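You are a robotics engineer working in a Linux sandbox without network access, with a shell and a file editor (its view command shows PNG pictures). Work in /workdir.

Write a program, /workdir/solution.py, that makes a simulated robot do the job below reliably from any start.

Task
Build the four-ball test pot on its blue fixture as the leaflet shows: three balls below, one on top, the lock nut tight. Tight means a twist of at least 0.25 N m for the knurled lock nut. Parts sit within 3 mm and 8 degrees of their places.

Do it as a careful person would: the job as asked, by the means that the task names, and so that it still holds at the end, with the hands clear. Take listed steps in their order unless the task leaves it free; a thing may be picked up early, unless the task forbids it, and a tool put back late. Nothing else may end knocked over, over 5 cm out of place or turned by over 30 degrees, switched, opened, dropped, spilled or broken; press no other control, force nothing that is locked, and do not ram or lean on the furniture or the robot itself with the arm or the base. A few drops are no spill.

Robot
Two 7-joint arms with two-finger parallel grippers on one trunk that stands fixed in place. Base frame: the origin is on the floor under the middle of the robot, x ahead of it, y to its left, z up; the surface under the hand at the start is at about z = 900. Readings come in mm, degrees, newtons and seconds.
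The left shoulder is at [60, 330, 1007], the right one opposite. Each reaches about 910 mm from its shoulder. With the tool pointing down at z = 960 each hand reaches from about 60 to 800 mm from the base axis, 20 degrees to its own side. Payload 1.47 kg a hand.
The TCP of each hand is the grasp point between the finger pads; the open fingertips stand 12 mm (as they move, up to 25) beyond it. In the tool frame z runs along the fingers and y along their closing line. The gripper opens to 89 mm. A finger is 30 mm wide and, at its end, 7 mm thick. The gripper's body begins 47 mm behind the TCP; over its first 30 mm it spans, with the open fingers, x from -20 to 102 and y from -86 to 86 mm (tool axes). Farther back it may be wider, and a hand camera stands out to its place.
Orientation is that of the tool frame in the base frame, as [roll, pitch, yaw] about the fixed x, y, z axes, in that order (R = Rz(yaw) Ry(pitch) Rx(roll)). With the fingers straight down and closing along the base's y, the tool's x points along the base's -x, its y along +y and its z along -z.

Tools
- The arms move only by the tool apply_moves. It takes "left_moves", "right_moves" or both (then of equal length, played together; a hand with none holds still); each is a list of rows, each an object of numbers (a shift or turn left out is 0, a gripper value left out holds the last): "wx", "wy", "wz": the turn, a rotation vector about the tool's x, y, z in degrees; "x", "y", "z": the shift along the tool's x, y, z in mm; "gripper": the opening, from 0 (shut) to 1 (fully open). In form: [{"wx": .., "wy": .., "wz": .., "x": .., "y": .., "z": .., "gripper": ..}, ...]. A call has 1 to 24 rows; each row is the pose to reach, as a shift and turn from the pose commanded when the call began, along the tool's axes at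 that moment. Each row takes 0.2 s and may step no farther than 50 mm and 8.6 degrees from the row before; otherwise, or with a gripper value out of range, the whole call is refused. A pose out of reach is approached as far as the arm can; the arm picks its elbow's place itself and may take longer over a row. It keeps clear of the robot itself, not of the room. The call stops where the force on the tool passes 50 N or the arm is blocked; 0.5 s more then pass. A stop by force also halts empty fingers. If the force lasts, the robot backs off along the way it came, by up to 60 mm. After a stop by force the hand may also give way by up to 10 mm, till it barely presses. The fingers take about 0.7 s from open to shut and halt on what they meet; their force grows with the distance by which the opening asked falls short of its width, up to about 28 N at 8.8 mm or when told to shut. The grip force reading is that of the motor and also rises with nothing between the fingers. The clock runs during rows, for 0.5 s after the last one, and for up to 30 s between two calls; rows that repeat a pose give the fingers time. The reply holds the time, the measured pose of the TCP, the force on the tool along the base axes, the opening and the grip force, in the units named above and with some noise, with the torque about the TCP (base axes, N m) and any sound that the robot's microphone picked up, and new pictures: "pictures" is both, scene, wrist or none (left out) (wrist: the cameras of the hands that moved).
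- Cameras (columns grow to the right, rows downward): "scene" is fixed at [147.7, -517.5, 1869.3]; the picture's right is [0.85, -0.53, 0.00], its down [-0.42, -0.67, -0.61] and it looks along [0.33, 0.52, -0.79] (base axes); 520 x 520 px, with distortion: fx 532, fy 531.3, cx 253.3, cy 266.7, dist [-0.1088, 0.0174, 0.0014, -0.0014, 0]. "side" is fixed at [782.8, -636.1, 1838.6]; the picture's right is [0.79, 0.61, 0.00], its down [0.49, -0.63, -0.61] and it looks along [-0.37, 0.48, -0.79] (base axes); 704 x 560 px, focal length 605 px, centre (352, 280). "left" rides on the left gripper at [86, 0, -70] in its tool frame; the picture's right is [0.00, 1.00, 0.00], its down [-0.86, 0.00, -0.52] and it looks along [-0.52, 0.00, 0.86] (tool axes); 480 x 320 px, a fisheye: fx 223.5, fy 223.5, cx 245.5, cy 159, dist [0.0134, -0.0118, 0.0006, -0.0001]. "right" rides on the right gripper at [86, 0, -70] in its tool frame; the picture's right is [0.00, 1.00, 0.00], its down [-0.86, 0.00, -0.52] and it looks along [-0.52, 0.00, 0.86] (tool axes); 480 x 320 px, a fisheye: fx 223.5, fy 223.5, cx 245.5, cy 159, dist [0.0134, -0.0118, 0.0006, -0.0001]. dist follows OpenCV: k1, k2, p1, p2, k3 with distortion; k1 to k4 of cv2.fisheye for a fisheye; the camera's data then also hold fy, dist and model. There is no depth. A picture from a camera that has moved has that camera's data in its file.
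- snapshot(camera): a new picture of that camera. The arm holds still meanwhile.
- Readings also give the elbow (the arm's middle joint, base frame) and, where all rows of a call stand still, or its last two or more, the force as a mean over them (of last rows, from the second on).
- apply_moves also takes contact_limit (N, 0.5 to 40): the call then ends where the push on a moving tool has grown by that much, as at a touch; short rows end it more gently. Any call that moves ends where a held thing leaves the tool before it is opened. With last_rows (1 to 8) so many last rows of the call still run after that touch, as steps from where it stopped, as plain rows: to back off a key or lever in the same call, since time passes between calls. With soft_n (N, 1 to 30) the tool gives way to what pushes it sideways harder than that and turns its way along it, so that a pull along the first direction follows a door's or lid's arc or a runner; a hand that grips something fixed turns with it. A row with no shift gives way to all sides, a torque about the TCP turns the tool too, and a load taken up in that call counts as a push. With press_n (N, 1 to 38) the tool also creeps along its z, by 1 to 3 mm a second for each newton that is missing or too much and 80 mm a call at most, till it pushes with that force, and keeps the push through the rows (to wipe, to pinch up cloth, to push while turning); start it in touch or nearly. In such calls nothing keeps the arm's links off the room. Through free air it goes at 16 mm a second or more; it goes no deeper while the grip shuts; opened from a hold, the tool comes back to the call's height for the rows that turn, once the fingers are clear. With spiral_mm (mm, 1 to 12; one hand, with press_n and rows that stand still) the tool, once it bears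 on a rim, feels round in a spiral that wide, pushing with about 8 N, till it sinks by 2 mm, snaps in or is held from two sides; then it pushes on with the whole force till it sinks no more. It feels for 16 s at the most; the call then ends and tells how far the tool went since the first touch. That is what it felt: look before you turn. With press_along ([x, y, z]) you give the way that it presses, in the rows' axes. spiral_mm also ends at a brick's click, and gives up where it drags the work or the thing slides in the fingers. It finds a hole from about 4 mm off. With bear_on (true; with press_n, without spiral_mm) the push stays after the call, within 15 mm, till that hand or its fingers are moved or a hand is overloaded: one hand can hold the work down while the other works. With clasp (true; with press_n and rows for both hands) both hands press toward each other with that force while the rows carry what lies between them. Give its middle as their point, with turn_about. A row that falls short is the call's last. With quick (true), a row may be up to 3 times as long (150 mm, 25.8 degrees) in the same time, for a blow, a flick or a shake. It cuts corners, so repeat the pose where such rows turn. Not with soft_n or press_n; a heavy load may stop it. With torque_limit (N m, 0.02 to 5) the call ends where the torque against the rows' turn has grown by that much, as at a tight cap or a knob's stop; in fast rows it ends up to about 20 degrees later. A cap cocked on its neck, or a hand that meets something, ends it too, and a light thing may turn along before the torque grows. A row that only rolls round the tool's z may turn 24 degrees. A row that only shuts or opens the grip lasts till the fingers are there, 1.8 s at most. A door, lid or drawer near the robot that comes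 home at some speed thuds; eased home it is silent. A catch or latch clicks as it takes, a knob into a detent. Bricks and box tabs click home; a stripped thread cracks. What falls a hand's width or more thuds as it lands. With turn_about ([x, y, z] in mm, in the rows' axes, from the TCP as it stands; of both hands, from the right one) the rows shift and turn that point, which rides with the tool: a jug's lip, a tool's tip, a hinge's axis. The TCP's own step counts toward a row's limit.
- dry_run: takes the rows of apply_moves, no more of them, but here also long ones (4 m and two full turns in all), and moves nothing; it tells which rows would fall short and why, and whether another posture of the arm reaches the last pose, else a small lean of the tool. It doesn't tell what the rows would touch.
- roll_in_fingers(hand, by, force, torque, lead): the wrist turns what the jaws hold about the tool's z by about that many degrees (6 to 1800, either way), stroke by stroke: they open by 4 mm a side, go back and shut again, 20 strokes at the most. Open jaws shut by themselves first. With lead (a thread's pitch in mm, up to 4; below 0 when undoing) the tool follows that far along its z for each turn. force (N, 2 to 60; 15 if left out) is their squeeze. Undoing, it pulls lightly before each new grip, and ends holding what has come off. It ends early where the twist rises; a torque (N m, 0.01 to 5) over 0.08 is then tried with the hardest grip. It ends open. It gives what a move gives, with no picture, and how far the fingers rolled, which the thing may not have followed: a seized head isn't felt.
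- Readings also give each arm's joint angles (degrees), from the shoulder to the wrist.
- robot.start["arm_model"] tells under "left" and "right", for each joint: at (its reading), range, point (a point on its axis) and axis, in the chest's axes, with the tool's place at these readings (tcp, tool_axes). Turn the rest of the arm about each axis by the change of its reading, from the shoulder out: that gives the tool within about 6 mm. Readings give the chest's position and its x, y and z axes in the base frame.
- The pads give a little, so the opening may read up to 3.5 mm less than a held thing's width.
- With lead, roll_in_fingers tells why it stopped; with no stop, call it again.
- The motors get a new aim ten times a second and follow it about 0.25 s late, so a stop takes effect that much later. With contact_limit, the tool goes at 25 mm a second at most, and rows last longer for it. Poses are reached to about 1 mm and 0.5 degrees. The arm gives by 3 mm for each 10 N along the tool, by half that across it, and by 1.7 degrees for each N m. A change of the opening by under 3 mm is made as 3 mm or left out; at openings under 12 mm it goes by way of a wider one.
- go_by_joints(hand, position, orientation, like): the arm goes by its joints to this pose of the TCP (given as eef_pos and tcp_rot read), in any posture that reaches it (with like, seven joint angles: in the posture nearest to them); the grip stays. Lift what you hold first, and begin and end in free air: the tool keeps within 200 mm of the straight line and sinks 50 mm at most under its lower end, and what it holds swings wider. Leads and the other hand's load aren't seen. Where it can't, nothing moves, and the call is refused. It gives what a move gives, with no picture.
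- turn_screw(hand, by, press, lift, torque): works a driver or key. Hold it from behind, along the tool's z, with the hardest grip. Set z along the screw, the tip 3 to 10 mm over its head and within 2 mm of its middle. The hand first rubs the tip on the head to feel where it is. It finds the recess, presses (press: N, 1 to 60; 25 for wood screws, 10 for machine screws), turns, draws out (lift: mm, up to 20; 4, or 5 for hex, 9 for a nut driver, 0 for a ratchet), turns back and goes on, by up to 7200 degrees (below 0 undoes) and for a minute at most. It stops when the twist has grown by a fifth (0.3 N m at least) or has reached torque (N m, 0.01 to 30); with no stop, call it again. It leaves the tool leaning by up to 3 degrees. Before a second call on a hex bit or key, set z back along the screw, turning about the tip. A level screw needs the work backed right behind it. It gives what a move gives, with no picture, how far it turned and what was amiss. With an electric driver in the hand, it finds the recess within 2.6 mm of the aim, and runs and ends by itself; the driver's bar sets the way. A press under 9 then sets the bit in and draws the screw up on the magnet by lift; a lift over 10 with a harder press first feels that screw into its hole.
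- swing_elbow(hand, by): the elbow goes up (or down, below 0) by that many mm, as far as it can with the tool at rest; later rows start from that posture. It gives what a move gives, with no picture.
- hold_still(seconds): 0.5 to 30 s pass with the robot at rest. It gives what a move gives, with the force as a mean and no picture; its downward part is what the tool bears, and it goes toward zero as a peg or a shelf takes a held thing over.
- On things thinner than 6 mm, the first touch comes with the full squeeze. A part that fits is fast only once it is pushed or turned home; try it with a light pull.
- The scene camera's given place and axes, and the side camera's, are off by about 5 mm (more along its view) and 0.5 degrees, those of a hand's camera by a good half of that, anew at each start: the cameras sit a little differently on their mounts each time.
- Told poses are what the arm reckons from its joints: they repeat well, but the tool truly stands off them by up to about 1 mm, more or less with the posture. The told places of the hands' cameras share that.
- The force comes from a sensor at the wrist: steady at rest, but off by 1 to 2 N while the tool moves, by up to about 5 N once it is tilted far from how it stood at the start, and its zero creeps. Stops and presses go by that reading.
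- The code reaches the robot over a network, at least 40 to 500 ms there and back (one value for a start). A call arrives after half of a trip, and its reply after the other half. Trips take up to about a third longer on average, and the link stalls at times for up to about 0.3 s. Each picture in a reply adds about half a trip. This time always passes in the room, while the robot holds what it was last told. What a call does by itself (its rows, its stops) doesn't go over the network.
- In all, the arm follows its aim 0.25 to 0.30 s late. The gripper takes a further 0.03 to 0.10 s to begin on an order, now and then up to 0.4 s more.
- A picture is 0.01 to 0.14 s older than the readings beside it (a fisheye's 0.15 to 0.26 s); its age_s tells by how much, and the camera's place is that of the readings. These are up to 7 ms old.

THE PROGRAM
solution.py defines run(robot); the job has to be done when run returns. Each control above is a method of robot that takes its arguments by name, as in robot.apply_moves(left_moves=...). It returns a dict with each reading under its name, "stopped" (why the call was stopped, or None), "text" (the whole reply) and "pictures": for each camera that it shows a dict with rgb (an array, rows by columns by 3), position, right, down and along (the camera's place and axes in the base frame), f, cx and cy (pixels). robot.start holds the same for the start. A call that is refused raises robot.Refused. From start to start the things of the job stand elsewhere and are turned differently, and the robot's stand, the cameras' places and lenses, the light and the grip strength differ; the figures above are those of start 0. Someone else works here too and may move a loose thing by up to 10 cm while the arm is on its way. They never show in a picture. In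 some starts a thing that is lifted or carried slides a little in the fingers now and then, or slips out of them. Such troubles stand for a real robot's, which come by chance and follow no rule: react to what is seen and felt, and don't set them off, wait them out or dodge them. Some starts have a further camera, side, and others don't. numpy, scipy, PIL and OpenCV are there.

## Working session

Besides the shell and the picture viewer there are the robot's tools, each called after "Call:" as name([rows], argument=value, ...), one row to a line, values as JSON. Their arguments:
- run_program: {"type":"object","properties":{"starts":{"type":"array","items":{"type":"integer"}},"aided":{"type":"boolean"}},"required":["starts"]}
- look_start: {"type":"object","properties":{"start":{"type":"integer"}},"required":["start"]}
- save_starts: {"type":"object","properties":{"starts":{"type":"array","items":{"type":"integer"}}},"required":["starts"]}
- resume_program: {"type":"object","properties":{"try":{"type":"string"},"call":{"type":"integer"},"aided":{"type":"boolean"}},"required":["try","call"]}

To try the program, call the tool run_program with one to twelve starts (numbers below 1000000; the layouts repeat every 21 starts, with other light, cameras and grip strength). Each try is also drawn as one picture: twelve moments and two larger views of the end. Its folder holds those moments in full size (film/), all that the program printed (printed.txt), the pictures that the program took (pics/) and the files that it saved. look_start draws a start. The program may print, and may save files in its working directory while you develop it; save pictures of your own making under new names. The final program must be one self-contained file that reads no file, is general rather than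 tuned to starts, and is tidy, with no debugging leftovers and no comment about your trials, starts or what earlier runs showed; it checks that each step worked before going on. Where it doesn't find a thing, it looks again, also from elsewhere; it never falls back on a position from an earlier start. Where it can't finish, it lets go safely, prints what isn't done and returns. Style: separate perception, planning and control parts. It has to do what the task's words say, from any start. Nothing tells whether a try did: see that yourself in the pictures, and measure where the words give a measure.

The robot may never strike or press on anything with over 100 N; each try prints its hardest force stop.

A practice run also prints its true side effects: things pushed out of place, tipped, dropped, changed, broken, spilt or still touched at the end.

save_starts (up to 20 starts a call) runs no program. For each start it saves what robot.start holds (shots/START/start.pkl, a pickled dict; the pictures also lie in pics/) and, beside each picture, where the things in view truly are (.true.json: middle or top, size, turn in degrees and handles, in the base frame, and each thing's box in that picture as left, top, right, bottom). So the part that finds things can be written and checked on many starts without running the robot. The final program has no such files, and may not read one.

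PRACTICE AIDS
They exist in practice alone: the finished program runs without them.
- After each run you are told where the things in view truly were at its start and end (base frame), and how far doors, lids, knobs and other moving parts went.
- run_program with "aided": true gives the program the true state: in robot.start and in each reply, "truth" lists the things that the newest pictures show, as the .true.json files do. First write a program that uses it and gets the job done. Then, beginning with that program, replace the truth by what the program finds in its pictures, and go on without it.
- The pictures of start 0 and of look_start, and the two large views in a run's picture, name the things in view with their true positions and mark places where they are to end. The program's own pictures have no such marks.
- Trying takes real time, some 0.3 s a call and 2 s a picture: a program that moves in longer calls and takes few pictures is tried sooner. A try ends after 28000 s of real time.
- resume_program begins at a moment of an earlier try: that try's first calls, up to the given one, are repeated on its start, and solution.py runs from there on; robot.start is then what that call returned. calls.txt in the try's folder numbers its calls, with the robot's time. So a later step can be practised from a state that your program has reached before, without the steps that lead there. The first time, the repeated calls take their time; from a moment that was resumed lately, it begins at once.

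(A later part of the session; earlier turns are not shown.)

```bash
cd /workdir; cat src/e_scene.py src/f_plan.py
```

```text
# ======================================================================================
# Perception: what stands where
# ======================================================================================

def box_distance(points, frame, box):
    low, high = np.array(box[0::2]), np.array(box[1::2])
    beyond = np.abs(frame.local(points) - (low + high) / 2) - (high - low) / 2
    return np.linalg.norm(np.maximum(beyond, 0), axis=-1) + np.minimum(beyond.max(-1), 0)


def cylinder_distance(points, frame, radius, height):
    local = frame.local(points)
    out, over = np.hypot(local[..., 0], local[..., 1]) - radius, np.abs(local[..., 2] - height / 2) - height / 2
    return np.hypot(np.maximum(out, 0), np.maximum(over, 0)) + np.minimum(np.maximum(out, over), 0)


def leaflet_distance(points, frame):
    """Never more than the true distance to the wedge that the leaflet's stand fills."""
    x, y, z = np.moveaxis(frame.local(points), -1, 0)
    top, lean = leaflet_point(0, LEAFLET_LENGTH), np.radians(LEAFLET_LEAN)
    front, side = z * np.sin(lean) - y * np.cos(lean), np.abs(x) - LEAFLET_WIDTH / 2
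    section = np.maximum.reduce([front, z - top[2], y - LEAFLET_FOOT])
    return np.hypot(np.maximum(section, 0), np.maximum(side, 0)) + np.minimum(np.maximum(section, side), 0)


@dataclass(eq=False)
class Item:
    """A part and where it was last seen."""
    kind: Kind
    frame: Frame

    def distance(self, points):
        if self.kind is BALL:
            return np.linalg.norm(points - self.frame.place((0, 0, BALL_R)), axis=-1) - BALL_R
        rims = {r: z for r, z in self.kind.outline[1:4:2] if r > 0}
        parts = [cylinder_distance(points, self.frame, r, z + 0.4) for r, z in rims.items()]
        if self.kind is POT:
            handle = (20, HANDLE_END, -HANDLE_R, HANDLE_R, 0, HANDLE_Z + HANDLE_R)
            parts.append(box_distance(points, self.frame, handle))
        return np.minimum.reduce(parts)


@dataclass
class Scene:
    """What is known of the table."""
    fixture: Frame = None
    leaflet: Frame = None
    board: Frame = None
    loose: list = field(default_factory=list)
    built: list = field(default_factory=list)

    def distance(self, points, skip=()):
        """From each point to the nearest thing on the table, the table itself aside."""
        parts = [item.distance(points) for item in self.loose + self.built if item not in skip]
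        if self.fixture:
            parts += [box_distance(points, self.fixture, (*PLATE, 0, PLATE_H + 0.4)),
                      box_distance(points, self.fixture, (*POSTS, 0, POSTS_H)),
                      cylinder_distance(points, self.fixture, PIN_R, PLATE_H + PIN_H + 1)]
        if self.board:
            parts += [box_distance(points, self.board, (*BOARD, 0, BOARD_PLATE_H)),
                      box_distance(points, self.board, (*BOARD_SEATS, 0, BOARD_H))]
        if self.leaflet:
            parts.append(leaflet_distance(points, self.leaflet) - 4)
        return np.minimum.reduce(parts + [np.full(points.shape[:-1], 500.0)])

    def bears(self, foot):
        """Whether something solid lies right under this point."""
        under = foot - (0, 0, 2)
        return (replace(self, loose=[], built=[]).distance(under) < 0
                or any(in_solid(item.kind, item.frame.local(under)) for item in self.loose))

    def in_sight(self, eye, target, skip=()):
        """Whether nothing stands between."""
        return self.distance(np.linspace(eye, target, 40)[:-3], skip).min() > 1


@dataclass
class Load:
    """A part in the fingers; hold is its frame in the tool frame."""
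    kind: Kind
    hold: Frame

    def skin(self):
        points = [Edges.circle((0, 0, z), r, 16).points for r, z in self.kind.outline[:2]]
        if self.kind is POT:
            points.append(Edges.line((20, 0, HANDLE_Z - HANDLE_R), (HANDLE_END + 10, 0, HANDLE_Z - HANDLE_R), 12).points)
        return self.hold.place(np.vstack(points))

    def tool_for(self, frame):
        """The tool frame that brings the part to this frame."""
        return frame.carry(self.hold.inverse())


def locate_parts(views, scene, kinds, area=WORK_AREA):
    """Those of these parts that the views show upright on the table."""
    chart, options, found = Chart(views, *area, 1.5), [], []
    for kind in kinds:
        for votes, x, y in chart.peaks(part_votes(chart, kind, TABLE_Z), 3, 15):
            near = views_of(views, (x, y, TABLE_Z + kind.height / 2), 4)
            frame, shown = fit_upright(near, kind, Frame.level(x, y), 2.5)
            if votes > 0.12 and shown > 0.27:
                options.append((votes * shown, Item(kind, with_handle(near, frame) if kind is POT else frame)))
    for _, item in sorted(options, key=lambda option: -option[0]):
        taken = replace(scene, loose=[other for other in scene.loose + found if other.kind is not BALL])
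        if all(other.kind is not item.kind for other in found) and taken.distance(item.frame.at + (0, 0, 4)) > item.kind.radius - 6:
            found.append(item)
    return found


def locate_balls(views, scene, area=WORK_AREA):
    """What looks like loose balls, on the table or on top of a flat thing, as (votes, item), the likeliest first."""
    decks = [(scene.fixture.place((26, 0, 0)), 90, PLATE_H)] + [(scene.board.at, 80, BOARD_PLATE_H)] * bool(scene.board)
    decks += [(item.frame.at, 30, item.kind.height) for item in scene.loose if item.kind in (DISC, RING, COLLAR)]
    charts = [(Chart(views, *area, 1.5), 0.0)] + [(Chart.around(views, at, reach, 1.0), top) for at, reach, top in decks]
    options, found = [], []
    for chart, top in charts:
        for votes, x, y in chart.peaks(ball_votes(chart, TABLE_Z + top), 12 if top else 60, 8):
            foot = np.array([x, y, TABLE_Z + top])
            u, v, _ = scene.fixture.local(foot)
            borne = not top or scene.bears(foot)
            if borne and scene.distance(foot + (0, 0, BALL_R)) > BALL_R - 2.5:
                decoy = in_box(LABEL, 0)(u, v) or np.linalg.norm(np.subtract(SCREWS, (u, v)), axis=1).min() < 6
                options.append((votes * (0.3 if decoy else 1) * (0.2 + 0.8 * ramp(np.hypot(u, v), 620, 470)), foot))
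    for votes, foot in sorted(options, key=lambda option: -option[0]):
        if votes > 0.04 and all(np.linalg.norm(foot[:2] - item.frame.at[:2]) > 10 for _, item in found):
            found.append((votes, Item(BALL, Frame(foot))))
    return found


def relocate_ball(view, guess, reach):
    shifts = level_shifts(reach, 0.5)
    middle = guess.at + (0, 0, BALL_R)
    circle = BALL_R * view.scale(middle) * toward(np.arange(0, 360, 20))[:, :2]
    core, rim, ground = (view.sample(view.mottle, view.project(middle + shifts)[:, None] + far * circle) for far in (0.25, 0.6, 1.7))
    inside = (core.mean(1) + 2 * rim.mean(1)) / 3
    rougher = inside / (inside + np.median(ground, axis=1) + 0.02)
    best = np.argmax(rougher ** 2 * (support([view], BALL, guess, shifts) + 0.2) * np.exp(-(shifts ** 2).sum(1) / 100))
    return guess.shifted(shifts[best]) if rougher[best] > 0.45 else None


def relocate(view, item, reach, hiders=()):
    """The part's frame if this close view shows it within reach of where it was, else None."""
    if item.kind is BALL:
        return relocate_ball(view, item.frame, reach)
    frame, shown = fit_upright([view], item.kind, item.frame, reach, hiders)
    if shown < 0.22:
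        return None
    return with_handle([view], frame, 10) if item.kind is POT else frame


def refit_load(view, load, way, reach):
    """The load as this view shows it between the fingers, shifted only along this way; None if it does not show."""
    held, amounts = view.tool.carry(load.hold), np.arange(-reach, reach + 0.1, 0.5)
    shown = support([view], load.kind, held, np.outer(amounts, way)) * (1 - 0.01 * np.abs(amounts))
    frame_of = lambda values: held.shifted(values[0] * np.asarray(way))
    frame = frame_of(align([view], load.kind, frame_of, [amounts[np.argmax(shown)]], 1.0, (2.0, 1.5)))
    if shown.max() < 0.22:
        return None
    return Load(load.kind, view.tool.inverse().carry(with_handle([view], frame, 12) if load.kind is POT else frame))

# ======================================================================================
# Planning
# ======================================================================================

class Trouble(Exception):
    """A step went otherwise than planned; the job may look again and retry."""


def hand_frame(at, azimuth, lean=0.0):
    """The tool pointing down with its camera side toward azimuth, and its fingers leaning that way."""
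    lean_turn = Rotation.from_euler("y", lean, degrees=True).as_matrix()
    return Frame(np.array(at, float), turn_z(azimuth) @ np.diag([1.0, -1.0, -1.0]) @ lean_turn)


def hand_angles(tool):
    """The azimuth and lean of a tool frame."""
    azimuth = heading(tool.axes[:, 1]) + 90
    return azimuth, float(np.degrees(np.arctan2(tool.axes[:, 2] @ toward(azimuth), -tool.axes[2, 2])))


class Kinematics:
    """One arm's joints, from the model that the robot gives."""

    MAX_TWIST = 150.0       # how far the camera side may turn from pointing away from the shoulder
    LEAST_BEND = 35.0       # of the elbow

    def __init__(self, start, hand):
        model = start["arm_model"][hand]
        chest = Frame(np.array(start["chest position"], float), np.array(start["chest axes"], float).T)
        self.rest, self.limits = np.array(model["at"]), np.array(model["range"])
        self.points, self.axes = chest.place(model["point"]), np.array(model["axis"]) @ chest.axes.T
        self.axes /= np.linalg.norm(self.axes, axis=1, keepdims=True)
        self.tcp = chest.place(model["tcp"])
        self.tool_axes = Rotation.from_matrix(chest.axes @ np.array(model["tool_axes"]).T).as_matrix()
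        self.shoulder, self.sense = self.points[0], np.sign(self.axes[0, 2])

    def outward(self, at):
        return heading(np.asarray(at)[:2] - self.shoulder[:2])

    def twist(self, tool):
        return wrap(hand_angles(tool)[0] - self.outward(tool.at))

    def forward(self, joints):
        """For rows of joint angles: TCPs, tool axes, and a point and the direction of each joint's axis."""
        turn, shift = np.tile(np.eye(3), (len(joints), 1, 1)), np.zeros((len(joints), 3))
        points, axes = [], []
        for i in range(7):
            points.append(turn @ self.points[i] + shift)
            axes.append(turn @ self.axes[i])
            turn = turn @ Rotation.from_rotvec(np.outer(joints[:, i] - self.rest[i], self.axes[i]), degrees=True).as_matrix()
            shift = points[-1] - turn @ self.points[i]
        return turn @ self.tcp + shift, turn @ self.tool_axes, np.stack(points, 1), np.stack(axes, 1)

    def inverse(self, tools):
        """Elbow-up joint angles for these tool frames, and which of them are reached."""
        at, axes = np.array([tool.at for tool in tools]), np.array([tool.axes for tool in tools])
        twists = np.array([self.twist(tool) for tool in tools])
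        joints = np.tile([0, 15, 0, 90, 0, 70, 0.0], (len(tools), 1))
        joints[:, 0], joints[:, 6] = [self.sense * self.outward(p) for p in at], -self.sense * twists
        for step in range(32):
            tcp, turned, points, pivots = self.forward(joints)
            miss = np.hstack([(at - tcp) / 300, Rotation.from_matrix(axes @ turned.transpose(0, 2, 1)).as_rotvec()])
            effect = np.concatenate([np.cross(pivots, tcp[:, None] - points) / 300, pivots], 2)
            upright = np.diag([0, 0, 3e-3, 0, 1e-3, 0, 0]) * (step < 22)
            change = np.linalg.solve(effect @ effect.transpose(0, 2, 1) + upright + 1e-3 * np.eye(7),
                                     effect @ miss[..., None] - (np.radians(joints) @ upright)[..., None])
            joints = np.clip(joints + np.clip(np.degrees(change[..., 0]), -15, 15), *(self.limits + (6, -6)).T)
            joints[:, 3] = np.clip(joints[:, 3], self.LEAST_BEND, 158)
        return joints, (np.linalg.norm(miss, axis=1) < 1e-3) & (np.abs(twists) <= self.MAX_TWIST) & (joints[:, 5] > 8)

    def between(self, start, goal, pace=40.0, turn_pace=8.0):
        """Tool frames along the straight way, turning the way round that the wrist allows."""
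        (_, lean0), (_, lean1) = hand_angles(start), hand_angles(goal)
        azimuth0, azimuth1 = (self.outward(tool.at) + self.twist(tool) for tool in (start, goal))
        if abs(wrap(azimuth1 - azimuth0)) < 15:
            azimuth1 = azimuth0 + wrap(azimuth1 - azimuth0)
        count = max(np.linalg.norm(goal.at - start.at) / pace, np.hypot(azimuth1 - azimuth0, lean1 - lean0) / turn_pace)
        return [hand_frame(start.at + share * (goal.at - start.at), azimuth0 + share * (azimuth1 - azimuth0),
                           lean0 + share * (lean1 - lean0))
                for share in np.linspace(0, 1, int(np.ceil(max(count, 1))) + 1)[1:]]

    def swing(self, joints0, joints1):
        """Tool frames along the way that the joints take from one posture to another."""
        count = int(np.abs(np.subtract(joints1, joints0))[:6].max() / 1.5 + abs(joints1[6] - joints0[6]) / 12) + 2
        tcp, axes, _, _ = self.forward(np.linspace(joints0, joints1, count))
        return [Frame(at, turned) for at, turned in zip(tcp, axes)]


def box_skin(box, spacing):
    grids = [np.linspace(a, b, int(np.ceil((b - a) / spacing)) + 1) for a, b in zip(box[0::2], box[1::2])]
    points = np.array(list(product(*grids)))
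    return points[np.any((points == box[0::2]) | (points == box[1::2]), axis=1)]


@lru_cache(maxsize=None)
def hand_skin(gap):
    """Points on the hand in the tool frame, and the room that each needs beyond the asked margin."""
    skins = [box_skin(box, 5 if i < 2 else 10 if i < 8 else 24) for i, box in enumerate(hand_boxes(gap))]
    return np.vstack(skins), np.concatenate([np.full(len(skin), 0 if i < 4 else 5) for i, skin in enumerate(skins)])


def clearance(scene, tools, gap, load=None, skip=(), table=True):
    """For each tool frame, the least room between the hand with its load and the things on the table."""
    points, extra = hand_skin(round(gap))
    if load:
        skin = load.skin()
        points, extra = np.vstack([points, skin]), np.concatenate([extra, np.zeros(len(skin))])
    placed = np.array([tool.place(points) for tool in tools])
    room = scene.distance(placed, skip)
    if table:
        room = np.minimum(room, placed[..., 2] - TABLE_Z)
    return (room - extra).min(1)


def arm_is_clear(scene, kinematics, joints):
    """For rows of joint angles: whether wrist and forearm keep off the leaflet."""
    _, _, points, _ = kinematics.forward(joints)
    return scene.distance(np.linspace(points[:, 5], points[:, 3], 8)).min(0) > 70


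def first_feasible(scene, kinematics, tools, gap, margin, wanted=lambda tool: True):
    """The first of these tool frames that the arm reaches with room to spare, or None."""
    for first in range(0, len(tools), 60):
        batch = tools[first:first + 60]
        joints, reached = kinematics.inverse(batch)
        for tool, good in zip(batch, reached & arm_is_clear(scene, kinematics, joints)):
            if good and wanted(tool) and clearance(scene, [tool], gap)[0] > margin:
                return tool
    return None


def plan_view(scene, kinematics, target, azimuth, distance, floor, strict=1.0):
    """A tool frame from which the open hand's camera sees the target, from about above and this far away.

    The camera side points toward azimuth as nearly as strict asks; the TCP stays above floor.
    """
    options = []
    for turn, lean, down, side, far in product((0, -25, 25, -50, 50, -90, 90), (0, 15, 30, 45), (-20, -5, 8),
                                               (0, -20, 20), (1, 1.25, 1.6, 2)):
        tool = hand_frame((0, 0, 0), azimuth + turn, lean)
        ray = tool.axes @ Rotation.from_euler("xy", (side, -CAMERA_LEAN - down), degrees=True).apply((0, 0, 1))
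        tool = tool.shifted(target - far * distance * ray - tool.axes @ CAMERA_AT)
        slant = np.degrees(np.arccos(-ray[2]))
        if tool.at[2] >= floor:
            options.append((strict * abs(turn) + 100 * (far - 1) + slant + 0.3 * abs(side) + 0.5 * lean, tool))
    tools = [tool for _, tool in sorted(options, key=lambda option: option[0])]
    bare = replace(scene, loose=[], built=[], fixture=None, board=None)
    return first_feasible(scene, kinematics, tools, FULL_GAP, 20, lambda tool: bare.in_sight(tool.place(CAMERA_AT), target))


def plan_route(scene, kinematics, start, joints, goal, gap, load=None):
    """Legs (tool frame, joint angles or None for a straight line) from start to goal, as low as is safe."""
    ends = clearance(scene, [start, goal], gap, load)
    far = start.distance(goal) > 90 or Rotation.from_matrix(start.axes.T @ goal.axes).magnitude() > np.radians(25)
    by_joints = far and load is None

    def backed_off(tool, height, pull):
        rise = max(height - tool.at[2], 0)
        return tool.shifted(np.array([0, 0, rise]) - pull * max(rise, 40) * toward(kinematics.outward(tool.at)))

    def line_is_free(a, b, need):
        tools = kinematics.between(a, b, 12.0)
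        return clearance(scene, tools, gap, load).min() >= need and kinematics.inverse(tools[::3] + [b])[1].all()

    lowest, highest = sorted((start.at[2], goal.at[2]))
    heights = [lowest] + [highest + lift for lift in (0, 20, 45, 80, 130, 200, 270)]
    for height, pull0, pull1 in sorted(product(heights, (0, 0.6, 2), (0, 0.6, 2)), key=lambda way: way[0] + 70 * sum(way[1:])):
        up, over = backed_off(start, height, pull0), backed_off(goal, height, pull1)
        need = 22 if by_joints else 12 if far else min(8, ends.min() - 1)
        (_, posture), reached = kinematics.inverse([up, over])
        if not reached[1] or not (reached[0] or np.allclose(up.at, start.at)):
            continue
        if by_joints:
            before = joints if np.allclose(up.at, start.at) else posture_near(kinematics, joints, up)
            if clearance(scene, kinematics.swing(before, posture), gap).min() < need:
                continue
        elif not line_is_free(up, over, need):
            continue
        legs = [(start, up, min(8, ends[0] - 1)), (over, goal, min(8, ends[1] - 1))]
        if all(np.allclose(a.at, b.at) or line_is_free(a, b, room) for a, b, room in legs):
            route = [(up, None)] if not np.allclose(up.at, start.at) else []
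            route.append((over, posture if by_joints else None))
            return route + ([(goal, None)] if not np.allclose(over.at, goal.at) else [])
    raise Trouble("no free way for the hand")


def posture_near(kinematics, joints, tool):
    """About the posture that the arm has after going straight from these joint angles to the tool frame."""
    joints = np.array([joints], float)
    for _ in range(12):
        tcp, turned, points, pivots = kinematics.forward(joints)
        miss = np.hstack([(tool.at - tcp[0]) / 300, Rotation.from_matrix(tool.axes @ turned[0].T).as_rotvec()])
        effect = np.hstack([np.cross(pivots[0], tcp[0] - points[0]) / 300, pivots[0]])
        joints += np.degrees(np.linalg.solve(effect @ effect.T + 1e-3 * np.eye(7), effect @ miss)).clip(-8, 8)
    return joints[0]
```

```bash
cd /workdir; cat src/g_grasp.py src/h_control.py
```

```text
HOVER = 30.0            # how far above a grasp the hand stops to look
SEAT_LEANS = (0, 5, 10)
FAR_LEANS = (0, 10, 20, 30, 40, 50)


@dataclass
class Grasp:
    """A way to take a part: with which hand, how it will sit in the fingers, and how wide they open."""
    hand: str
    load: Load
    yaw: float          # of the part's frame; for a round part, the hand's azimuth
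    gap: float
    cost: float

    def tool(self, frame):
        return self.load.tool_for(Frame(frame.at, frame.axes if self.load.kind is POT else turn_z(self.yaw)))

    def hover(self, frame):
        return self.tool(frame).raised(max(HOVER, self.load.kind.height - self.load.kind.grip_height + 12))


def planned_load(kind, lean, offset, spin):
    """An upright part between leaning fingers, offset along their width, their lowest corner at its grip height."""
    tool = hand_frame((0, 0, 0), 0, lean)
    edge = kind.grip_height + (FINGER_HALF_WIDTH + offset) * np.sin(np.radians(lean))
    tool = tool.shifted(np.array([0, 0, edge]) - tool.axes @ (offset, 0, fingertip(2 * kind.radius)))
    return Load(kind, tool.inverse().carry(Frame.level(0, 0, 0, spin)))


def reachable(scene, kinematics, *series):
    """For lists of tool frames of equal length: at which indices the arm reaches all of them."""
    joints, reached = kinematics.inverse([tool for tools in series for tool in tools])
    return (reached & arm_is_clear(scene, kinematics, joints)).reshape(len(series), -1).all(0)


def plan_grasps(scene, hand, kinematics, item, lean):
    """The grasps with this lean that the arm reaches and that leave room round the hand, the best first."""
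    kind, outward, options = item.kind, kinematics.outward(item.frame.at), []
    azimuths = item.frame.yaw + np.array([0, 180, -20, 20, -40, 40, 160, 200, 140, 220]) if kind is POT else outward + np.arange(-135, 136, 15)
    for azimuth, offset, slack in product(azimuths, (0, -8, 8) if lean == 0 else (-9,), (18, 11)):
        yaw = item.frame.yaw if kind is POT else azimuth
        cost = 0.04 * abs(wrap(azimuth - outward)) + 0.08 * abs(wrap(azimuth - yaw)) + 0.6 * abs(offset) + (18 - slack)
        options.append(Grasp(hand, planned_load(kind, lean, offset, yaw - azimuth), yaw, 2 * kind.radius + slack, cost))
    good = reachable(scene, kinematics, *([pose(grasp, item.frame) for grasp in options] for pose in (Grasp.tool, Grasp.hover)))
    grasps = []
    under = [other for other in scene.loose if other is not item and other.distance(item.frame.at) < 1]
    for grasp in (grasp for grasp, reached in zip(options, good) if reached):
        tool, hover = grasp.tool(item.frame), grasp.hover(item.frame)
        room = clearance(scene, [tool.raised(2), tool.raised(12), hover], grasp.gap, skip=under + [item] * (kind is not POT)).min()
        if room > 3:
            seen = scene.in_sight(hover.place(CAMERA_AT), item.frame.at + (0, 0, kind.height / 2), [item])
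            beside = clearance(scene, [tool.raised(2), hover], grasp.gap, skip=under + [item], table=False).min()
            grasps.append(replace(grasp, cost=grasp.cost + 3 * max(9 - beside, 0) + 30 * (not seen)))
    return sorted(grasps, key=lambda grasp: grasp.cost)


def plan_setting(scene, kinematics, load, at, above, yaw=None):
    """The part's frame with which the hand can set it down at this place, coming from so far above; or None."""
    yaws = [yaw] if yaw is not None else [kinematics.outward(at) + turn for turn in sorted(range(-135, 136, 15), key=abs)]
    frames = [Frame(np.asarray(at, float), turn_z(yaw)) for yaw in yaws]
    tools = [load.tool_for(frame) for frame in frames]
    around, gap = replace(scene, built=[], fixture=None), 2 * load.kind.radius + 12
    for frame, tool, good in zip(frames, tools, reachable(scene, kinematics, tools, [tool.raised(above) for tool in tools])):
        if good and clearance(around, [tool, tool.raised(above)], gap, table=False).min() > 8:
            return frame
    return None


def seat_setting(scene, kinematics, load, step, fixture):
    """plan_setting for a step's seat."""
    above = step.entry - step.seat[2] - step.drop + 8
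    return plan_setting(scene, kinematics, load, fixture.place(step.seat) + (0, 0, step.drop), above,
                        fixture.yaw if step.kind is POT else None)


def plan_direct(scene, arms, item, step):
    """The best grasp with which one hand brings the part to its seat, or None."""
    rest, best = replace(scene, loose=[other for other in scene.loose if other is not item]), None
    for lean, (hand, kinematics) in product(SEAT_LEANS, arms.items()):
        extra = 2.0 * lean + 0.01 * np.linalg.norm(item.frame.at - kinematics.shoulder)
        if best and best.cost < extra:
            continue
        for grasp in plan_grasps(scene, hand, kinematics, item, lean)[:12 if item.kind is POT else 2]:
            if seat_setting(rest, kinematics, grasp.load, step, scene.fixture):
                if not best or grasp.cost + extra < best.cost:
                    best = replace(grasp, cost=grasp.cost + extra)
                break
    return best


def plan_any_grasp(scene, arms, item):
    """The best grasp of either hand, however far it has to lean, or None."""
    for lean in FAR_LEANS:
        grasps = [replace(grasp, cost=grasp.cost + 0.05 * np.linalg.norm(item.frame.at - kinematics.shoulder))
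                  for hand, kinematics in arms.items() for grasp in plan_grasps(scene, hand, kinematics, item, lean)[:1]]
        if grasps:
            return min(grasps, key=lambda grasp: grasp.cost)
    return None


def plan_spot(scene, arms, hand, load, near, step=None):
    """A free place on the table where the hand can set its load down, and from which it gets to the step's seat."""
    spots = np.array([(x, y, TABLE_Z) for x in np.arange(340, 721, 20.0) for y in np.arange(-360, 361, 20.0)])
    room = scene.distance(spots + (0, 0, 5)) - load.kind.radius
    stretch = np.max([np.linalg.norm(spots - kinematics.shoulder, axis=1) for kinematics in arms.values()], axis=0)
    cost = np.linalg.norm(spots - near, axis=1) + 4 * np.maximum(60 - room, 0) + 2 * np.maximum(stretch - 660, 0)
    for at in spots[np.argsort(cost)][room[np.argsort(cost)] > 30][:40]:
        for yaw in (-90, -45, -135, 0, 45, 90) if load.kind is POT else (None,):
            if yaw is not None and scene.distance(at + np.outer((45, 70, 95), toward(yaw)) + (0, 0, 8)).min() < 20:
                continue
            frame = plan_setting(scene, arms[hand], load, at, HOVER, yaw)
            if frame:
                item = Item(load.kind, frame)
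                if not step or plan_direct(replace(scene, loose=scene.loose + [item]), arms, item, step):
                    return frame
    raise Trouble(f"no free place for the {load.kind.name}")

# ======================================================================================
# Control
# ======================================================================================

class Arm:
    """One arm with its gripper and camera; the only place where the robot is called."""

    def __init__(self, robot, hand):
        self.robot, self.hand = robot, hand
        self.kinematics = Kinematics(robot.start, hand)
        self.mount = np.zeros(6)
        self.load = None
        self.aim = None
        self._read(robot.start)

    def _read(self, reply):
        """Keeps the readings.  Rows count from the pose last asked, which the measured one only scatters round."""
        reading = lambda name: reply[f"{self.hand}_{name}"]
        measured = Rotation.from_euler("xyz", reading("tcp_rot"), degrees=True)
        self.tool = Frame(np.array(reading("eef_pos"), float), measured.as_matrix())
        aim = self.aim or self.tool
        near = not reply["stopped"] and np.linalg.norm(aim.at - self.tool.at) < 2
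        aligned = (measured.inv() * Rotation.from_matrix(aim.axes)).magnitude() < np.radians(0.8)
        self.aim = Frame((aim.at + self.tool.at) / 2 if near else self.tool.at, aim.axes if aligned else self.tool.axes)
        self.gap, self.joints = reading("finger_gap"), np.array(reading("joint angles"))
        self.force, self.moment = np.array(reading("wrist_force")), np.array(reading("moment"))
        return reply

    def _call(self, name, **arguments):
        try:
            return self._read(getattr(self.robot, name)(**arguments))
        except self.robot.Refused as refusal:
            raise Trouble(f"{name} was refused: {refusal}") from None

    def _rows(self, rows, **options):
        return self._call("apply_moves", **{f"{self.hand}_moves": rows}, **options)

    def follow(self, tools, gap=None, **options):
        """Goes through these tool frames; tells whether something stopped the hand."""
        while tools:
            aim, rows = self.aim, []
            for tool in tools[:20]:
                turn = Rotation.from_matrix(aim.axes.T @ tool.axes).as_rotvec(degrees=True)
                rows.append(dict(zip(("x", "y", "z", "wx", "wy", "wz"), map(float, (*aim.local(tool.at), *turn)))))
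            if gap is not None:
                rows[0]["gripper"] = float(np.clip(gap / FULL_GAP, 0, 1))
            self.aim, tools = tools[len(rows) - 1], tools[len(rows):]
            stopped = self._rows(rows, **options)["stopped"]
            if self.load:
                self.check_grip()
            if stopped:
                return True
        return False

    def line(self, goal, pace=40.0, gap=None):
        """A straight move through free air."""
        if self.follow(self.kinematics.between(self.aim, goal, pace), gap):
            raise Trouble("the hand was stopped on its way")
        if np.linalg.norm(self.tool.at - goal.at) > 4:
            raise Trouble("the hand fell short")

    def feel(self, goal, limit=3.0, pace=3.0):
        """A slow straight move that ends at a touch; tells whether it touched."""
        return self.follow(self.kinematics.between(self.aim, goal, pace), contact_limit=limit)

    def swing(self, goal, posture):
        """A move by the joints, which also brings the elbow back up."""
        orientation = Rotation.from_matrix(goal.axes).as_euler("xyz", degrees=True)
        self.aim = goal
        reply = self._call("go_by_joints", hand=self.hand, position=goal.at.tolist(), orientation=orientation.tolist(),
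                           like=posture.tolist())
        if reply["stopped"]:
            raise Trouble("the hand was stopped on its way")

    def travel(self, scene, goal):
        for tool, posture in plan_route(scene, self.kinematics, self.aim, self.joints, goal, self.gap, self.load):
            if posture is None:
                self.line(tool, 30.0 if self.load else 45.0)
            else:
                self.swing(tool, posture)

    def set_gap(self, gap):
        self._rows([{"gripper": float(np.clip(gap / FULL_GAP, 0, 1))}])

    def look(self):
        picture = self.robot.snapshot(camera=self.hand)["pictures"][self.hand]
        return View(picture, self.hand, self.tool, self.gap, self.mount)


    def grip(self, load):
        """Shuts the fingers on a part and checks by their gap that they have it."""
        self.set_gap(0)
        if not -4.5 < self.gap - 2 * load.kind.radius < 2.5:
            raise Trouble(f"the fingers did not get the {load.kind.name}")
        self.load = load

    def check_grip(self):
        if self.gap < 2 * self.load.kind.radius - 5:
            kind, self.load = self.load.kind, None
            raise Trouble(f"the {kind.name} has left the fingers")

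    def release(self):
        self.set_gap(self.gap + (8 if self.load.kind is BALL else 12))
        self.load = None

    def press(self, force, spiral=None):
        """Pushes straight down; with spiral, feels round that far for the way in."""
        options = {"spiral_mm": spiral} if spiral else {}
        self._rows([{}] * 6, press_n=force, press_along=(-self.aim.axes[2]).tolist(), **options)

    def screw(self, turn):
        """Turns the nut between the fingers, clockwise from above; tells how far, and whether the twist rose."""
        reply = self._call("roll_in_fingers", hand=self.hand, by=turn, force=30, torque=TIGHT, lead=PITCH * float(np.sign(turn)))
        return reply["fingers rolled"], "torque" in (reply["stopped"] or "")
```

```bash
cd /workdir; cat src/i_job.py dev/x_job.py dev/spy.py dev/state.py dev/use.sh dev/lg.sh dev/lib.py
```

```text
# ======================================================================================
# The job
# ======================================================================================

SIDE = {"left": 1, "right": -1}


class Job:
    """Goes through the leaflet's steps and checks each one."""

    def __init__(self, robot):
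        self.arms = {hand: Arm(robot, hand) for hand in HANDS}
        self.kinematics = {hand: arm.kinematics for hand, arm in self.arms.items()}
        self.scene = Scene()
        self.fixtures = {}          # the fixture's frame as each arm reckons it
        self.parked = set()
        self.views = [View(picture, hand, self.arms[hand].tool, self.arms[hand].gap, self.arms[hand].mount)
                      for hand, picture in robot.start["pictures"].items() if hand in HANDS]

    # ---- hands ----

    def park(self, hand):
        if hand not in self.parked:
            self.arms[hand].travel(self.scene, hand_frame((300, 450 * SIDE[hand], 1150), 0))
            self.parked.add(hand)

    def call_up(self, hand):
        """The arm, with the other one out of its way."""
        for other in HANDS:
            if other != hand:
                self.park(other)
        self.parked.discard(hand)
        return self.arms[hand]

    # ---- looking ----

    def look_at(self, hand, target, azimuth, distance, floor, strict=1.0):
        """A view of the target as a list, empty if the arm can't get one."""
        tool = plan_view(self.scene, self.kinematics[hand], np.asarray(target, float), azimuth, distance, floor, strict)
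        if not tool:
            return []
        arm = self.call_up(hand)
        arm.travel(self.scene, tool)
        return [arm.look()]

    def survey(self):
        scene = self.scene
        for hand in HANDS:
            arm = self.call_up(hand)
            arm.travel(scene, hand_frame((520, 120 * SIDE[hand], 1200), 0, 58))
            self.views.append(arm.look())
            score, leaflet = search_leaflet(self.views)
            scene.leaflet = leaflet if score > 0.45 else scene.leaflet
            for x, y in ((380, 90), (380, 330), (580, 330), (780, 330), (780, 90), (580, 90)):
                self.views += self.look_at(hand, (x, y * SIDE[hand], TABLE_Z), 0, 250, TABLE_Z + 140)
        score, scene.fixture = search_fixture(self.views)
        if score < 0.3:
            raise Trouble("the blue fixture was not found")
        for hand in reversed(HANDS):
            self.calibrate(hand)
        scene.fixture = self.fixtures[min(HANDS, key=lambda hand: np.linalg.norm(scene.fixture.at - self.kinematics[hand].shoulder))]
        score, board = search_board(self.views)
        scene.board = board if score > 0.4 else None
        scene.loose = locate_parts(self.views, scene, TURNED_PARTS)
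        scene.loose += [item for _, item in locate_balls(self.views, scene)[:4]]

    def calibrate(self, hand):
        middle = self.scene.fixture.place((26, 0, PLATE_H))
        for turn in (-110, 0, 110):
            self.views += self.look_at(hand, middle, self.kinematics[hand].outward(middle) + turn * SIDE[hand], 170, TABLE_Z + 90)
        views = views_of([view for view in self.views if view.hand == hand], middle, 7)
        self.arms[hand].mount[:], self.fixtures[hand] = calibrate(views, self.scene.fixture)

    def look_around(self, at, reach=140):
        """Looks over the table round this place and puts right what is known of it."""
        hand = min(HANDS, key=lambda hand: np.linalg.norm(at - self.kinematics[hand].shoulder))
        outward, views = self.kinematics[hand].outward(at), []
        self.call_up(hand).set_gap(FULL_GAP)
        for shift in np.vstack([np.zeros(3), 0.6 * reach * toward(outward + np.array([45, 135, 225, 315]))]):
            views += self.look_at(hand, (*(at + shift)[:2], TABLE_Z), outward, 220, TABLE_Z + 120, 0.3)
        scene, area = self.scene, (at[:2] - reach - 30, at[:2] + reach + 30)
        scene.loose = [item for item in scene.loose if np.abs(item.frame.at - at)[:2].max() > reach]
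        known = [item.kind for item in scene.loose + scene.built]
        scene.loose += locate_parts(views, scene, [kind for kind in TURNED_PARTS if kind not in known], area)
        scene.loose += [item for votes, item in locate_balls(views, scene, area) if votes > 0.18][:4 - known.count(BALL)]

    # ---- handling ----

    def pick(self, item, grasp):
        arm = self.call_up(grasp.hand)
        arm.travel(self.scene, grasp.hover(item.frame))
        arm.set_gap(grasp.gap)
        frame = relocate(arm.look(), item, 8)
        if not frame:
            raise Trouble(f"the {item.kind.name} is not where it was")
        item.frame = frame
        if arm.feel(grasp.tool(frame)):
            raise Trouble(f"the fingers met something on their way to the {item.kind.name}")
        arm.grip(grasp.load)
        self.scene.loose.remove(item)
        arm.line(arm.aim.raised(20), 10)
        self.check_load(arm)
        return arm

    def check_load(self, arm):
        arm.check_grip()
        view = arm.look()
        load = refit_load(view, arm.load)
        if not load:
            raise Trouble(f"the {arm.load.kind.name} does not sit well in the fingers")
        arm.load = load
        return view

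    def move_aside(self, item, step=None):
        """Sets a part down on a free piece of table from which it is easier to take."""
        grasp = plan_any_grasp(self.scene, self.kinematics, item)
        if not grasp:
            raise Trouble(f"no hand can take the {item.kind.name}")
        arm = self.pick(item, grasp)
        self.put_down(arm, step)

    def put_down(self, arm, step=None):
        frame = plan_spot(self.scene, self.kinematics, arm.hand, arm.load, arm.tool.carry(arm.load.hold).at, step)
        arm.travel(self.scene, arm.load.tool_for(frame).raised(15))
        self.check_load(arm)
        arm.feel(arm.load.tool_for(frame).raised(-1.5))
        self.scene.loose.append(Item(arm.load.kind, frame))
        arm.release()
        arm.line(arm.aim.raised(HOVER + 10))

    def fit(self, arm, step):
        """Brings the part in the fingers to its seat and lets go."""
        fixture = self.fixtures[arm.hand]
        frame = seat_setting(self.scene, arm.kinematics, arm.load, step, fixture)
        if not frame:
            raise Trouble(f"the hand can't bring the {step.kind.name} to its seat")
        above = fixture.at[2] + step.entry + 7 - frame.at[2]
        arm.travel(self.scene, arm.load.tool_for(frame).raised(above))
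        self.check_load(arm)
        goal = arm.load.tool_for(frame)
        if step.kind is BALL:
            arm.feel(goal)
        else:
            arm.feel(goal.raised(-2.5))
            if arm.tool.at[2] > goal.at[2] + 2:
                arm.press(10, 3)
        arm.check_grip()
        if arm.tool.at[2] > goal.at[2] + 2.5:
            raise Trouble(f"the {step.kind.name} does not go home")
        arm.release()
        self.scene.built.append(Item(step.kind, frame.raised(-step.drop)))
        if step.kind is NUT:
            self.tighten(arm, frame.raised(-step.drop / 2))
        arm.line(arm.aim.raised(max(HOVER, step.kind.height - step.kind.grip_height + 12)))
        arm.look()

    def tighten(self, arm, nut):
        tool = planned_load(NUT, 0, 0, 0).tool_for(nut).raised(3)
        arm.feel(tool)
        for _ in range(6):
            turned, tight = arm.screw(720)
            if tight and turned < 45:
                return
        raise Trouble("the lock nut does not get tight")

    def do(self, step):
        items = [item for item in self.scene.loose if item.kind is step.kind]
        if not items:
            raise Trouble(f"no {step.kind.name} was found")
        options = [(plan_direct(self.scene, self.kinematics, item, step), item) for item in items]
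        grasp, item = min(options, key=lambda option: option[0].cost if option[0] else np.inf)
        if not grasp:
            self.move_aside(item, step)
            return self.do(step)
        self.fit(self.pick(item, grasp), step)

    def build(self):
        self.survey()
        for item in [item for item in self.scene.loose if item.frame.at[2] > TABLE_Z + 3]:
            self.move_aside(item, STEPS[3])
        for step in STEPS:
            self.do(step)
exec(open('/workdir/dev/spy.py').read())
import state,json,os
def run(robot):
    robot=Rec(robot); note=_spy(robot); G=globals()
    def inhand(view,load):
        f=view.tool.carry(load.hold); k=load.kind; c=f.place((32.5*(k is POT),0,round(k.height)/2))
        ts=[t for t in robot.last_truth or [] if t['name']==_TN[k.name]]
        if ts:
            t=min(ts,key=lambda t:np.linalg.norm(c-t['centre'])); note('INHAND',k.name,(np.array(t['centre'])-c)@view.tool.axes,'tilt',t['tilt'],'z',round(f.at[2]-900))
        return load
    G['refit_load']=inhand
    rel=G['relocate']
    def cheat(view,item,reach,hiders=()):
        r=rel(view,item,reach,hiders)
        if item.kind is BALL and robot.last_truth:
            for t in robot.last_truth:
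                c=np.array(t['centre'],float)
                if t['name']=='steel test ball' and np.linalg.norm(c[:2]-item.frame.at[:2])<reach: return Frame(np.array([c[0],c[1],item.frame.at[2]]))
        return r
    G['relocate']=cheat
    job=robot.job=Job(robot)
    do=Job.do
    def do2(s,step):
        i=[k for k,t in enumerate(STEPS) if t is step][0]
        state.dump(s,G,f'state{i}.pkl'); note('STEP',i,step.kind.name,'after call',robot.calls); return do(s,step)
    Job.do=do2
    try:
        if robot.start['clock']>1:
            r,i=open('/workdir/dev/resume.txt').read().split(); state.restore(job,G,f'/workdir/runs/{r}/state{i}.pkl')
            for step in STEPS[int(i):]: job.do(step)
        else: job.build()
    except Trouble as t:
        print('trouble',t)
        if 'left the' in str(t):
            h=[h for h in HANDS if h not in job.parked][0]; arm=job.arms[h]; at=arm.tool.at.copy(); nm=[_TN[k] for k in _TN if k in str(t)][0]
            print('hand at',at); robot.hold_still(seconds=3); arm.set_gap(89); arm.line(arm.aim.raised(40))
            for da in (0,80,-80):
                job.look_at(h,(*at[:2],900),arm.kinematics.outward(at)+da,220,1040)
            print([(t['centre'],t['tilt'],t['yaw']) for t in robot.last_truth if t['name']==nm])
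    except SystemExit: print('exit')
    state.dump(job,G,'state_end.pkl')
from rec import Rec
import builtins,traceback,pickle
_TN={'thrust disc':'bronze thrust disc','ball pot':'steel ball pot','ball cup':'black ball cup','clamp ring':'brass clamp ring','lock nut':'knurled lock nut','splash collar':'green splash collar','ball chuck':'black ball chuck','test ball':'steel test ball'}
def _spy(robot):
    def note(*a): robot.log.write('    # '+' '.join(map(str,a))+'\n'); robot.log.flush()
    def truth(kind,at):
        ts=[t for t in (robot.last_truth or []) if t['name']==_TN[kind.name]]
        if not ts: return ''
        def foot(t): return np.array(t['centre'])-(0,0,round(kind.height)/2)-(32.5*toward(t['yaw']) if kind is POT else 0)
        t=min(ts,key=lambda t:np.linalg.norm(foot(t)-at)); return f"true-est {foot(t)-at} tilt {t['tilt']}"+(f" yaw {t['yaw']}" if kind is POT else '')
    G=globals()
    def wrapf(name,fmt):
        f=G[name]
        def g(*a,**k):
            r=f(*a,**k); note(name,fmt(a,r)); return r
        G[name]=g
    wrapf('relocate',lambda a,r:f"{a[1].kind.name} {a[1].frame.at} -> "+('None' if r is None else f"{r.at} yaw {r.yaw:.1f} "+truth(a[1].kind,r.at)))
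    wrapf('refit_load',lambda a,r:f"{a[1].kind.name} {a[1].hold.at} -> "+('None' if r is None else f"{r.hold.at} tilt {a[0].tool.carry(r.hold).tilt:.1f} yaw {a[0].tool.carry(r.hold).yaw:.1f} "+truth(a[1].kind,a[0].tool.place(r.hold.at))))
    wrapf('calibrate',lambda a,r:f"{a[0][0].hand} {r[0]} {r[1].at} {r[1].yaw:.2f}")
    wrapf('locate_parts',lambda a,r:' '.join(f"{i.kind.name.split()[-1]}{i.frame.at[:2].round()}" for i in r))
    wrapf('locate_balls',lambda a,r:' '.join(f"{v:.2f}{i.frame.at.round()}" for v,i in r[:6]))
    init=Trouble.__init__
    def tinit(s,*a): init(s,*a); note('TROUBLE',*a)
    Trouble.__init__=tinit
    look=Arm.look
    def look2(s):
        v=look(s); pickle.dump(s.mount,open(f'mount_{s.hand}.pkl','wb'))
        fx=getattr(robot,'job',None) and robot.job.scene.fixture
        if fx and robot.last_truth and robot.job.scene.built and s.load is None:
            o=[f"{t['name'].split()[-1]}{(np.array(t['centre'])-fx.at).round()}"+(f"T{t['tilt']}" if t['tilt'] else '') for t in robot.last_truth if np.hypot(*(np.array(t['centre'])-fx.at)[:2])<42 and t['name'] in _TN.values()]
            if np.hypot(*(s.tool.at-fx.at)[:2])<40: note('stack',' '.join(o))
        return v
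    Arm.look=look2
    return note
# saving / restoring the job's state for resume_program (development only)
import pickle,numpy as np
def dump(job,G,name):
    fr=lambda f: None if f is None else (f.at,f.axes)
    it=lambda i:(i.kind.name,fr(i.frame))
    s=job.scene
    pickle.dump(dict(mounts={h:a.mount for h,a in job.arms.items()},axes={h:a.aim.axes for h,a in job.arms.items()},
        loads={h:a.load and (a.load.kind.name,fr(a.load.hold)) for h,a in job.arms.items()},
        fixtures={h:fr(f) for h,f in job.fixtures.items()},parked=job.parked,fixture=fr(s.fixture),leaflet=fr(s.leaflet),board=fr(s.board),
        loose=[it(i) for i in s.loose],built=[it(i) for i in s.built]),open(name,'wb'))
def restore(job,G,name):
    d=pickle.load(open(name,'rb')); F=G['Frame']; K={k.name:k for k in G['TURNED_PARTS']+(G['BALL'],)}
    fr=lambda f: None if f is None else F(*f)
    it=lambda i:G['Item'](K[i[0]],fr(i[1]))
    for h,a in job.arms.items():
        a.mount[:]=d['mounts'][h]; a.aim=F(a.tool.at,d['axes'][h])
        if d['loads'][h]: a.load=G['Load'](K[d['loads'][h][0]],fr(d['loads'][h][1]))
    job.fixtures={h:fr(f) for h,f in d['fixtures'].items()}; job.parked=d['parked']
    s=job.scene; s.fixture,s.leaflet,s.board=fr(d['fixture']),fr(d['leaflet']),fr(d['board'])
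    s.loose=[it(i) for i in d['loose']]; s.built=[it(i) for i in d['built']]
#!/bin/bash
# use.sh FILE: development solution = src + FILE
cd /workdir; { cat src/*.py; echo "import sys,time; sys.path.insert(0,'/workdir/dev'); np.set_printoptions(suppress=True,linewidth=200,precision=2)"; cat "$1"; } > solution.py; python3 -m py_compile solution.py
#!/bin/bash
# lg.sh RUN FROM TO : compact log
awk -v a=${2:-0} -v b=${3:-9999} '{ if ($1 ~ /^[0-9]+$/) n=$1; if (n>=a && n<=b) print }' runs/$1/log.txt | sed -E "s/ q\[.*//; s/'//g; s/, /,/g; s/ +/ /g; s/ M\[[^]]*\]//; s/\{[0-9a-z:, .-]*\}x//; s/appl[y_]* //" | grep -v '^[0-9]* snap' | cut -c1-${W:-230}
import sys,glob,pickle,time,json
sys.path.insert(0,'/workdir/dev')
from mont import mont,load,z as zoom
import numpy as np
np.set_printoptions(suppress=True,linewidth=200,precision=2)
for _f in sorted(glob.glob('/workdir/src/*.py')): exec(compile(open(_f).read(),_f,'exec'))
def oldview(d,mount=None):
    return View(d,d['cam'],Frame(np.array(d['tcp']),Rotation.from_euler('xyz',d['rot'],degrees=True).as_matrix()),d['gap'],np.zeros(6) if mount is None else mount)
def runviews(r,mounts=None):
    mounts=mounts or {h:np.zeros(6) for h in HANDS}
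    D=[pickle.load(open(f,'rb')) for f in sorted(glob.glob(r+'/snap*.pkl'))]
    return [oldview(d,mounts[d['cam']]) for d in D if d['cam'] in HANDS],D
import re,os
def calviews(r):
    f=r+'/notes.txt' if os.path.exists(r+'/notes.txt') else r+'/printed.txt'
    cal=[np.array(m.split(),float) for m in re.findall(r'cal \d+ \[(.*?)\]',open(f).read())]
    V,D=runviews(r,dict(zip(HANDS,cal)))
    th={}
    for d in D:
        for t in d['truth'] or []: th[(t['name'],tuple(np.round(t['centre'])))]=t
    return V,D,list(th.values())
def jobviews(r):
    r='/workdir/runs/'+r if not r.startswith(('runs','/')) else r
    M={h:(pickle.load(open(f'{r}/mount_{h}.pkl','rb')) if os.path.exists(f'{r}/mount_{h}.pkl') else np.zeros(6)) for h in HANDS}
    return M,r
def jobview(r,i):
    M,r=jobviews(r); d=load(r,i); return oldview(d,M[d['cam']]),d
def snapmap(r):
    return {int(a):int(b) for a,b in re.findall(r'^(\d+) snap \w #(\d+)',open(jobviews(r)[1]+'/log.txt').read(),re.M)}
```

```bash
cd /workdir; cat dev/rec.py dev/mont.py dev/t_stack.py dev/t_ih.py; ls runs | tail -30; ls runs/017_start2 | head -50; du -sh runs; df -h /workdir | tail -1; cat runs/017_start2/printed.txt
```

```text
# development recorder: wraps the robot, logs calls and keeps pictures with their readings
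import pickle,time
class Rec:
    def __init__(s,robot):
        s._r=robot; s.start=robot.start; s.Refused=robot.Refused; s.n=0; s.calls=0; s.truth=robot.start.get('truth'); s.log=open('log.txt','w'); s.tag=''; s.last=robot.start; s.last_truth=None
        pickle.dump(robot.start,open('start.pkl','wb'))
    def __getattr__(s,name):
        f=getattr(s._r,name)
        def call(**kw):
            try: r=f(**kw)
            except s.Refused as e:
                s.log.write(f'REFUSED {name} {e}\n'); s.log.flush(); raise
            s.calls+=1; raw=r
            if name=='snapshot': r={**s.last,**r}
            else: s.last=r
            h=kw.get('hand') or kw.get('camera') or ('left' if 'left_moves' in kw else 'right')
            if h not in('left','right'): h='left'
            if r.get('truth'): s.truth=r['truth']
            if name=='snapshot': s.last_truth=raw.get('truth')
            opts={k:v for k,v in kw.items() if k not in('left_moves','right_moves','hand','camera','like','orientation','position')}
            rows=kw.get(h+'_moves'); note=''
            if rows: note=f"{len(rows)}x"+str({k:round(v,2) for k,v in rows[-1].items() if abs(v)>.005 or k=='gripper'})
            if name=='snapshot':
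                d=dict(r['pictures'][kw['camera']]); d.update(cam=kw['camera'],tcp=r[h+'_eef_pos'],rot=r[h+'_tcp_rot'],gap=r[h+'_finger_gap'],truth=r.get('truth'),tag=s.tag,joints=r[h+'_joint angles'])
                pickle.dump(d,open(f'snap{s.n:03d}.pkl','wb')); note=f'#{s.n}'; s.n+=1
            extra={k:v for k,v in r.items() if k not in('text','stopped','clock','truth','pictures') and not k.startswith(('left_','right_','chest')) and 'joints allow' not in k}
            if name=='snapshot': s.log.write(f"{s.calls} snap {h[0]} {note}\n"); s.log.flush(); return raw
            s.log.write(f"{s.calls} {r.get('clock')} {name[:5]} {h[0]} {note} {opts or ''} > {r.get(h+'_eef_pos')} {r.get(h+'_tcp_rot')} g{r.get(h+'_finger_gap')} gf{r.get(h+'_grip_force')} F{r.get(h+'_wrist_force')} M{r.get(h+'_moment')} {r.get('stopped') or ''} {extra or ''} q{[round(a) for a in r.get(h+'_joint angles',[])]}\n"); s.log.flush()
            return raw
        return call
import cv2,numpy as np,pickle,sys
def load(run,i): return pickle.load(open(f'{run}/snap{i:03d}.pkl','rb'))
def mont(ims,cols,out,labels=None):
    ims=[i.copy() for i in ims]
    h=max(i.shape[0] for i in ims); w=max(i.shape[1] for i in ims)
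    rows=(len(ims)+cols-1)//cols
    M=np.zeros((rows*h,cols*w,3),np.uint8)
    for k,i in enumerate(ims):
        if i.ndim==2: i=cv2.cvtColor(i,cv2.COLOR_GRAY2BGR)
        if labels: cv2.putText(i,str(labels[k]),(4,16),0,0.5,(255,0,0),1,cv2.LINE_AA)
        M[k//cols*h:k//cols*h+i.shape[0],k%cols*w:k%cols*w+i.shape[1]]=i
    cv2.imwrite(out,M[:,:,::-1])
def z(a,f): return cv2.resize(np.ascontiguousarray(a),None,fx=f,fy=f,interpolation=cv2.INTER_CUBIC)
from lib import *
r=sys.argv[1]; log=open(f'runs/{r}/log.txt').read().split('\n'); ims=[]
for k,l in enumerate(log):
    if '# stack' in l:
        n=int(log[k-1].split('#')[-1]); v,d=jobview(r,n); ims.append(zoom(d['rgb'][70:250,155:335],2))
mont(ims,4,'v/b.png')
from lib import *
K={k.name:k for k in TURNED_PARTS}
TN={'thrust disc':'bronze thrust disc','ball pot':'steel ball pot','ball cup':'black ball cup','clamp ring':'brass clamp ring','lock nut':'knurled lock nut','splash collar':'green splash collar','ball chuck':'black ball chuck'}
res={}
for r in sorted(glob.glob('runs/017_*')):
    log=open(f'{r}/log.txt').read().split('\n'); prev=None
    for k,l in enumerate(log):
        m=re.search(r'INHAND (.*?) \[(.*?)\]',l)
        if m and m[1] in K:
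            kind=K[m[1]]; n=int(log[k-1].split('#')[-1]); v,d=jobview(r,n); t=[t for t in d['truth'] if t['name']==TN[m[1]]][0]
            if prev is None or prev.kind is not kind or 'z 1' in l or 'z 20' in l or 'z 21' in l:
                lean=hand_angles(v.tool)[1]; c=np.array(t['centre'],float)-(32.5*toward(t['yaw']) if kind is POT else 0)
                off=v.tool.local(c)[0]; off=-9 if lean>2 else min((0,8,-8),key=lambda o:abs(o-off))
                spin=round(wrap(t['yaw']-hand_angles(v.tool)[0])/20)*20 if kind is POT else 0
                l0=planned_load(kind,round(lean/5)*5,off,spin); l1=refit_load(v,l0,v.tool.axes[:,0],5); prev=l1
                o=f"dx {l1.hold.at[0]-l0.hold.at[0]:.1f} tru {v.tool.local(c-(0,0,round(kind.height)/2))[0]-l0.hold.at[0]:.1f} s {support([v],kind,v.tool.carry(l1.hold))[0]:.2f}" if l1 else 'None'
            else:
                l1=refit_load(v,prev,(0,0,1),10); o=f"dz {l1.hold.at[2]-prev.hold.at[2]:.1f} s {support([v],kind,v.tool.carry(l1.hold))[0]:.2f}" if l1 else 'None'; prev=None
            if kind is POT and l1: o+=f" yaw {wrap(v.tool.carry(l1.hold).yaw-t['yaw']):.1f}"
            res.setdefault(kind.name,[]).append(('\n '+r[14:]+': ' if 'dx' in o else '')+o)
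for k,v in res.items(): print(k,' | '.join(v))
010_start24
010_start25
010_start26
010_start27
010_start28
010_start29
010_start30
010_start31
010_start33
010_start34
011_start13
011_start2
012_start1
012_start10
012_start12
012_start2
013_start12
014_start12
015_start2
016_start2
017_start14
017_start2
017_start3
017_start4
017_start6
017_start7
017_start8
017_start9
018_start2
019_start2
calls.txt
film
film.png
log.txt
mount_left.pkl
mount_right.pkl
pics
printed.txt
snap000.pkl
snap001.pkl
snap002.pkl
snap003.pkl
snap004.pkl
snap005.pkl
snap006.pkl
snap007.pkl
snap008.pkl
snap009.pkl
snap010.pkl
snap011.pkl
snap012.pkl
snap013.pkl
snap014.pkl
snap015.pkl
snap016.pkl
snap017.pkl
snap018.pkl
snap019.pkl
snap020.pkl
snap021.pkl
snap022.pkl
snap023.pkl
snap024.pkl
snap025.pkl
snap026.pkl
snap027.pkl
snap028.pkl
snap029.pkl
snap030.pkl
snap031.pkl
snap032.pkl
snap033.pkl
snap034.pkl
snap035.pkl
snap036.pkl
snap037.pkl
snap038.pkl
snap039.pkl
snap040.pkl
snap041.pkl
1.1G	runs
/dev/vda        252G  3.2G   78G   4% /
trouble the hand fell short
```

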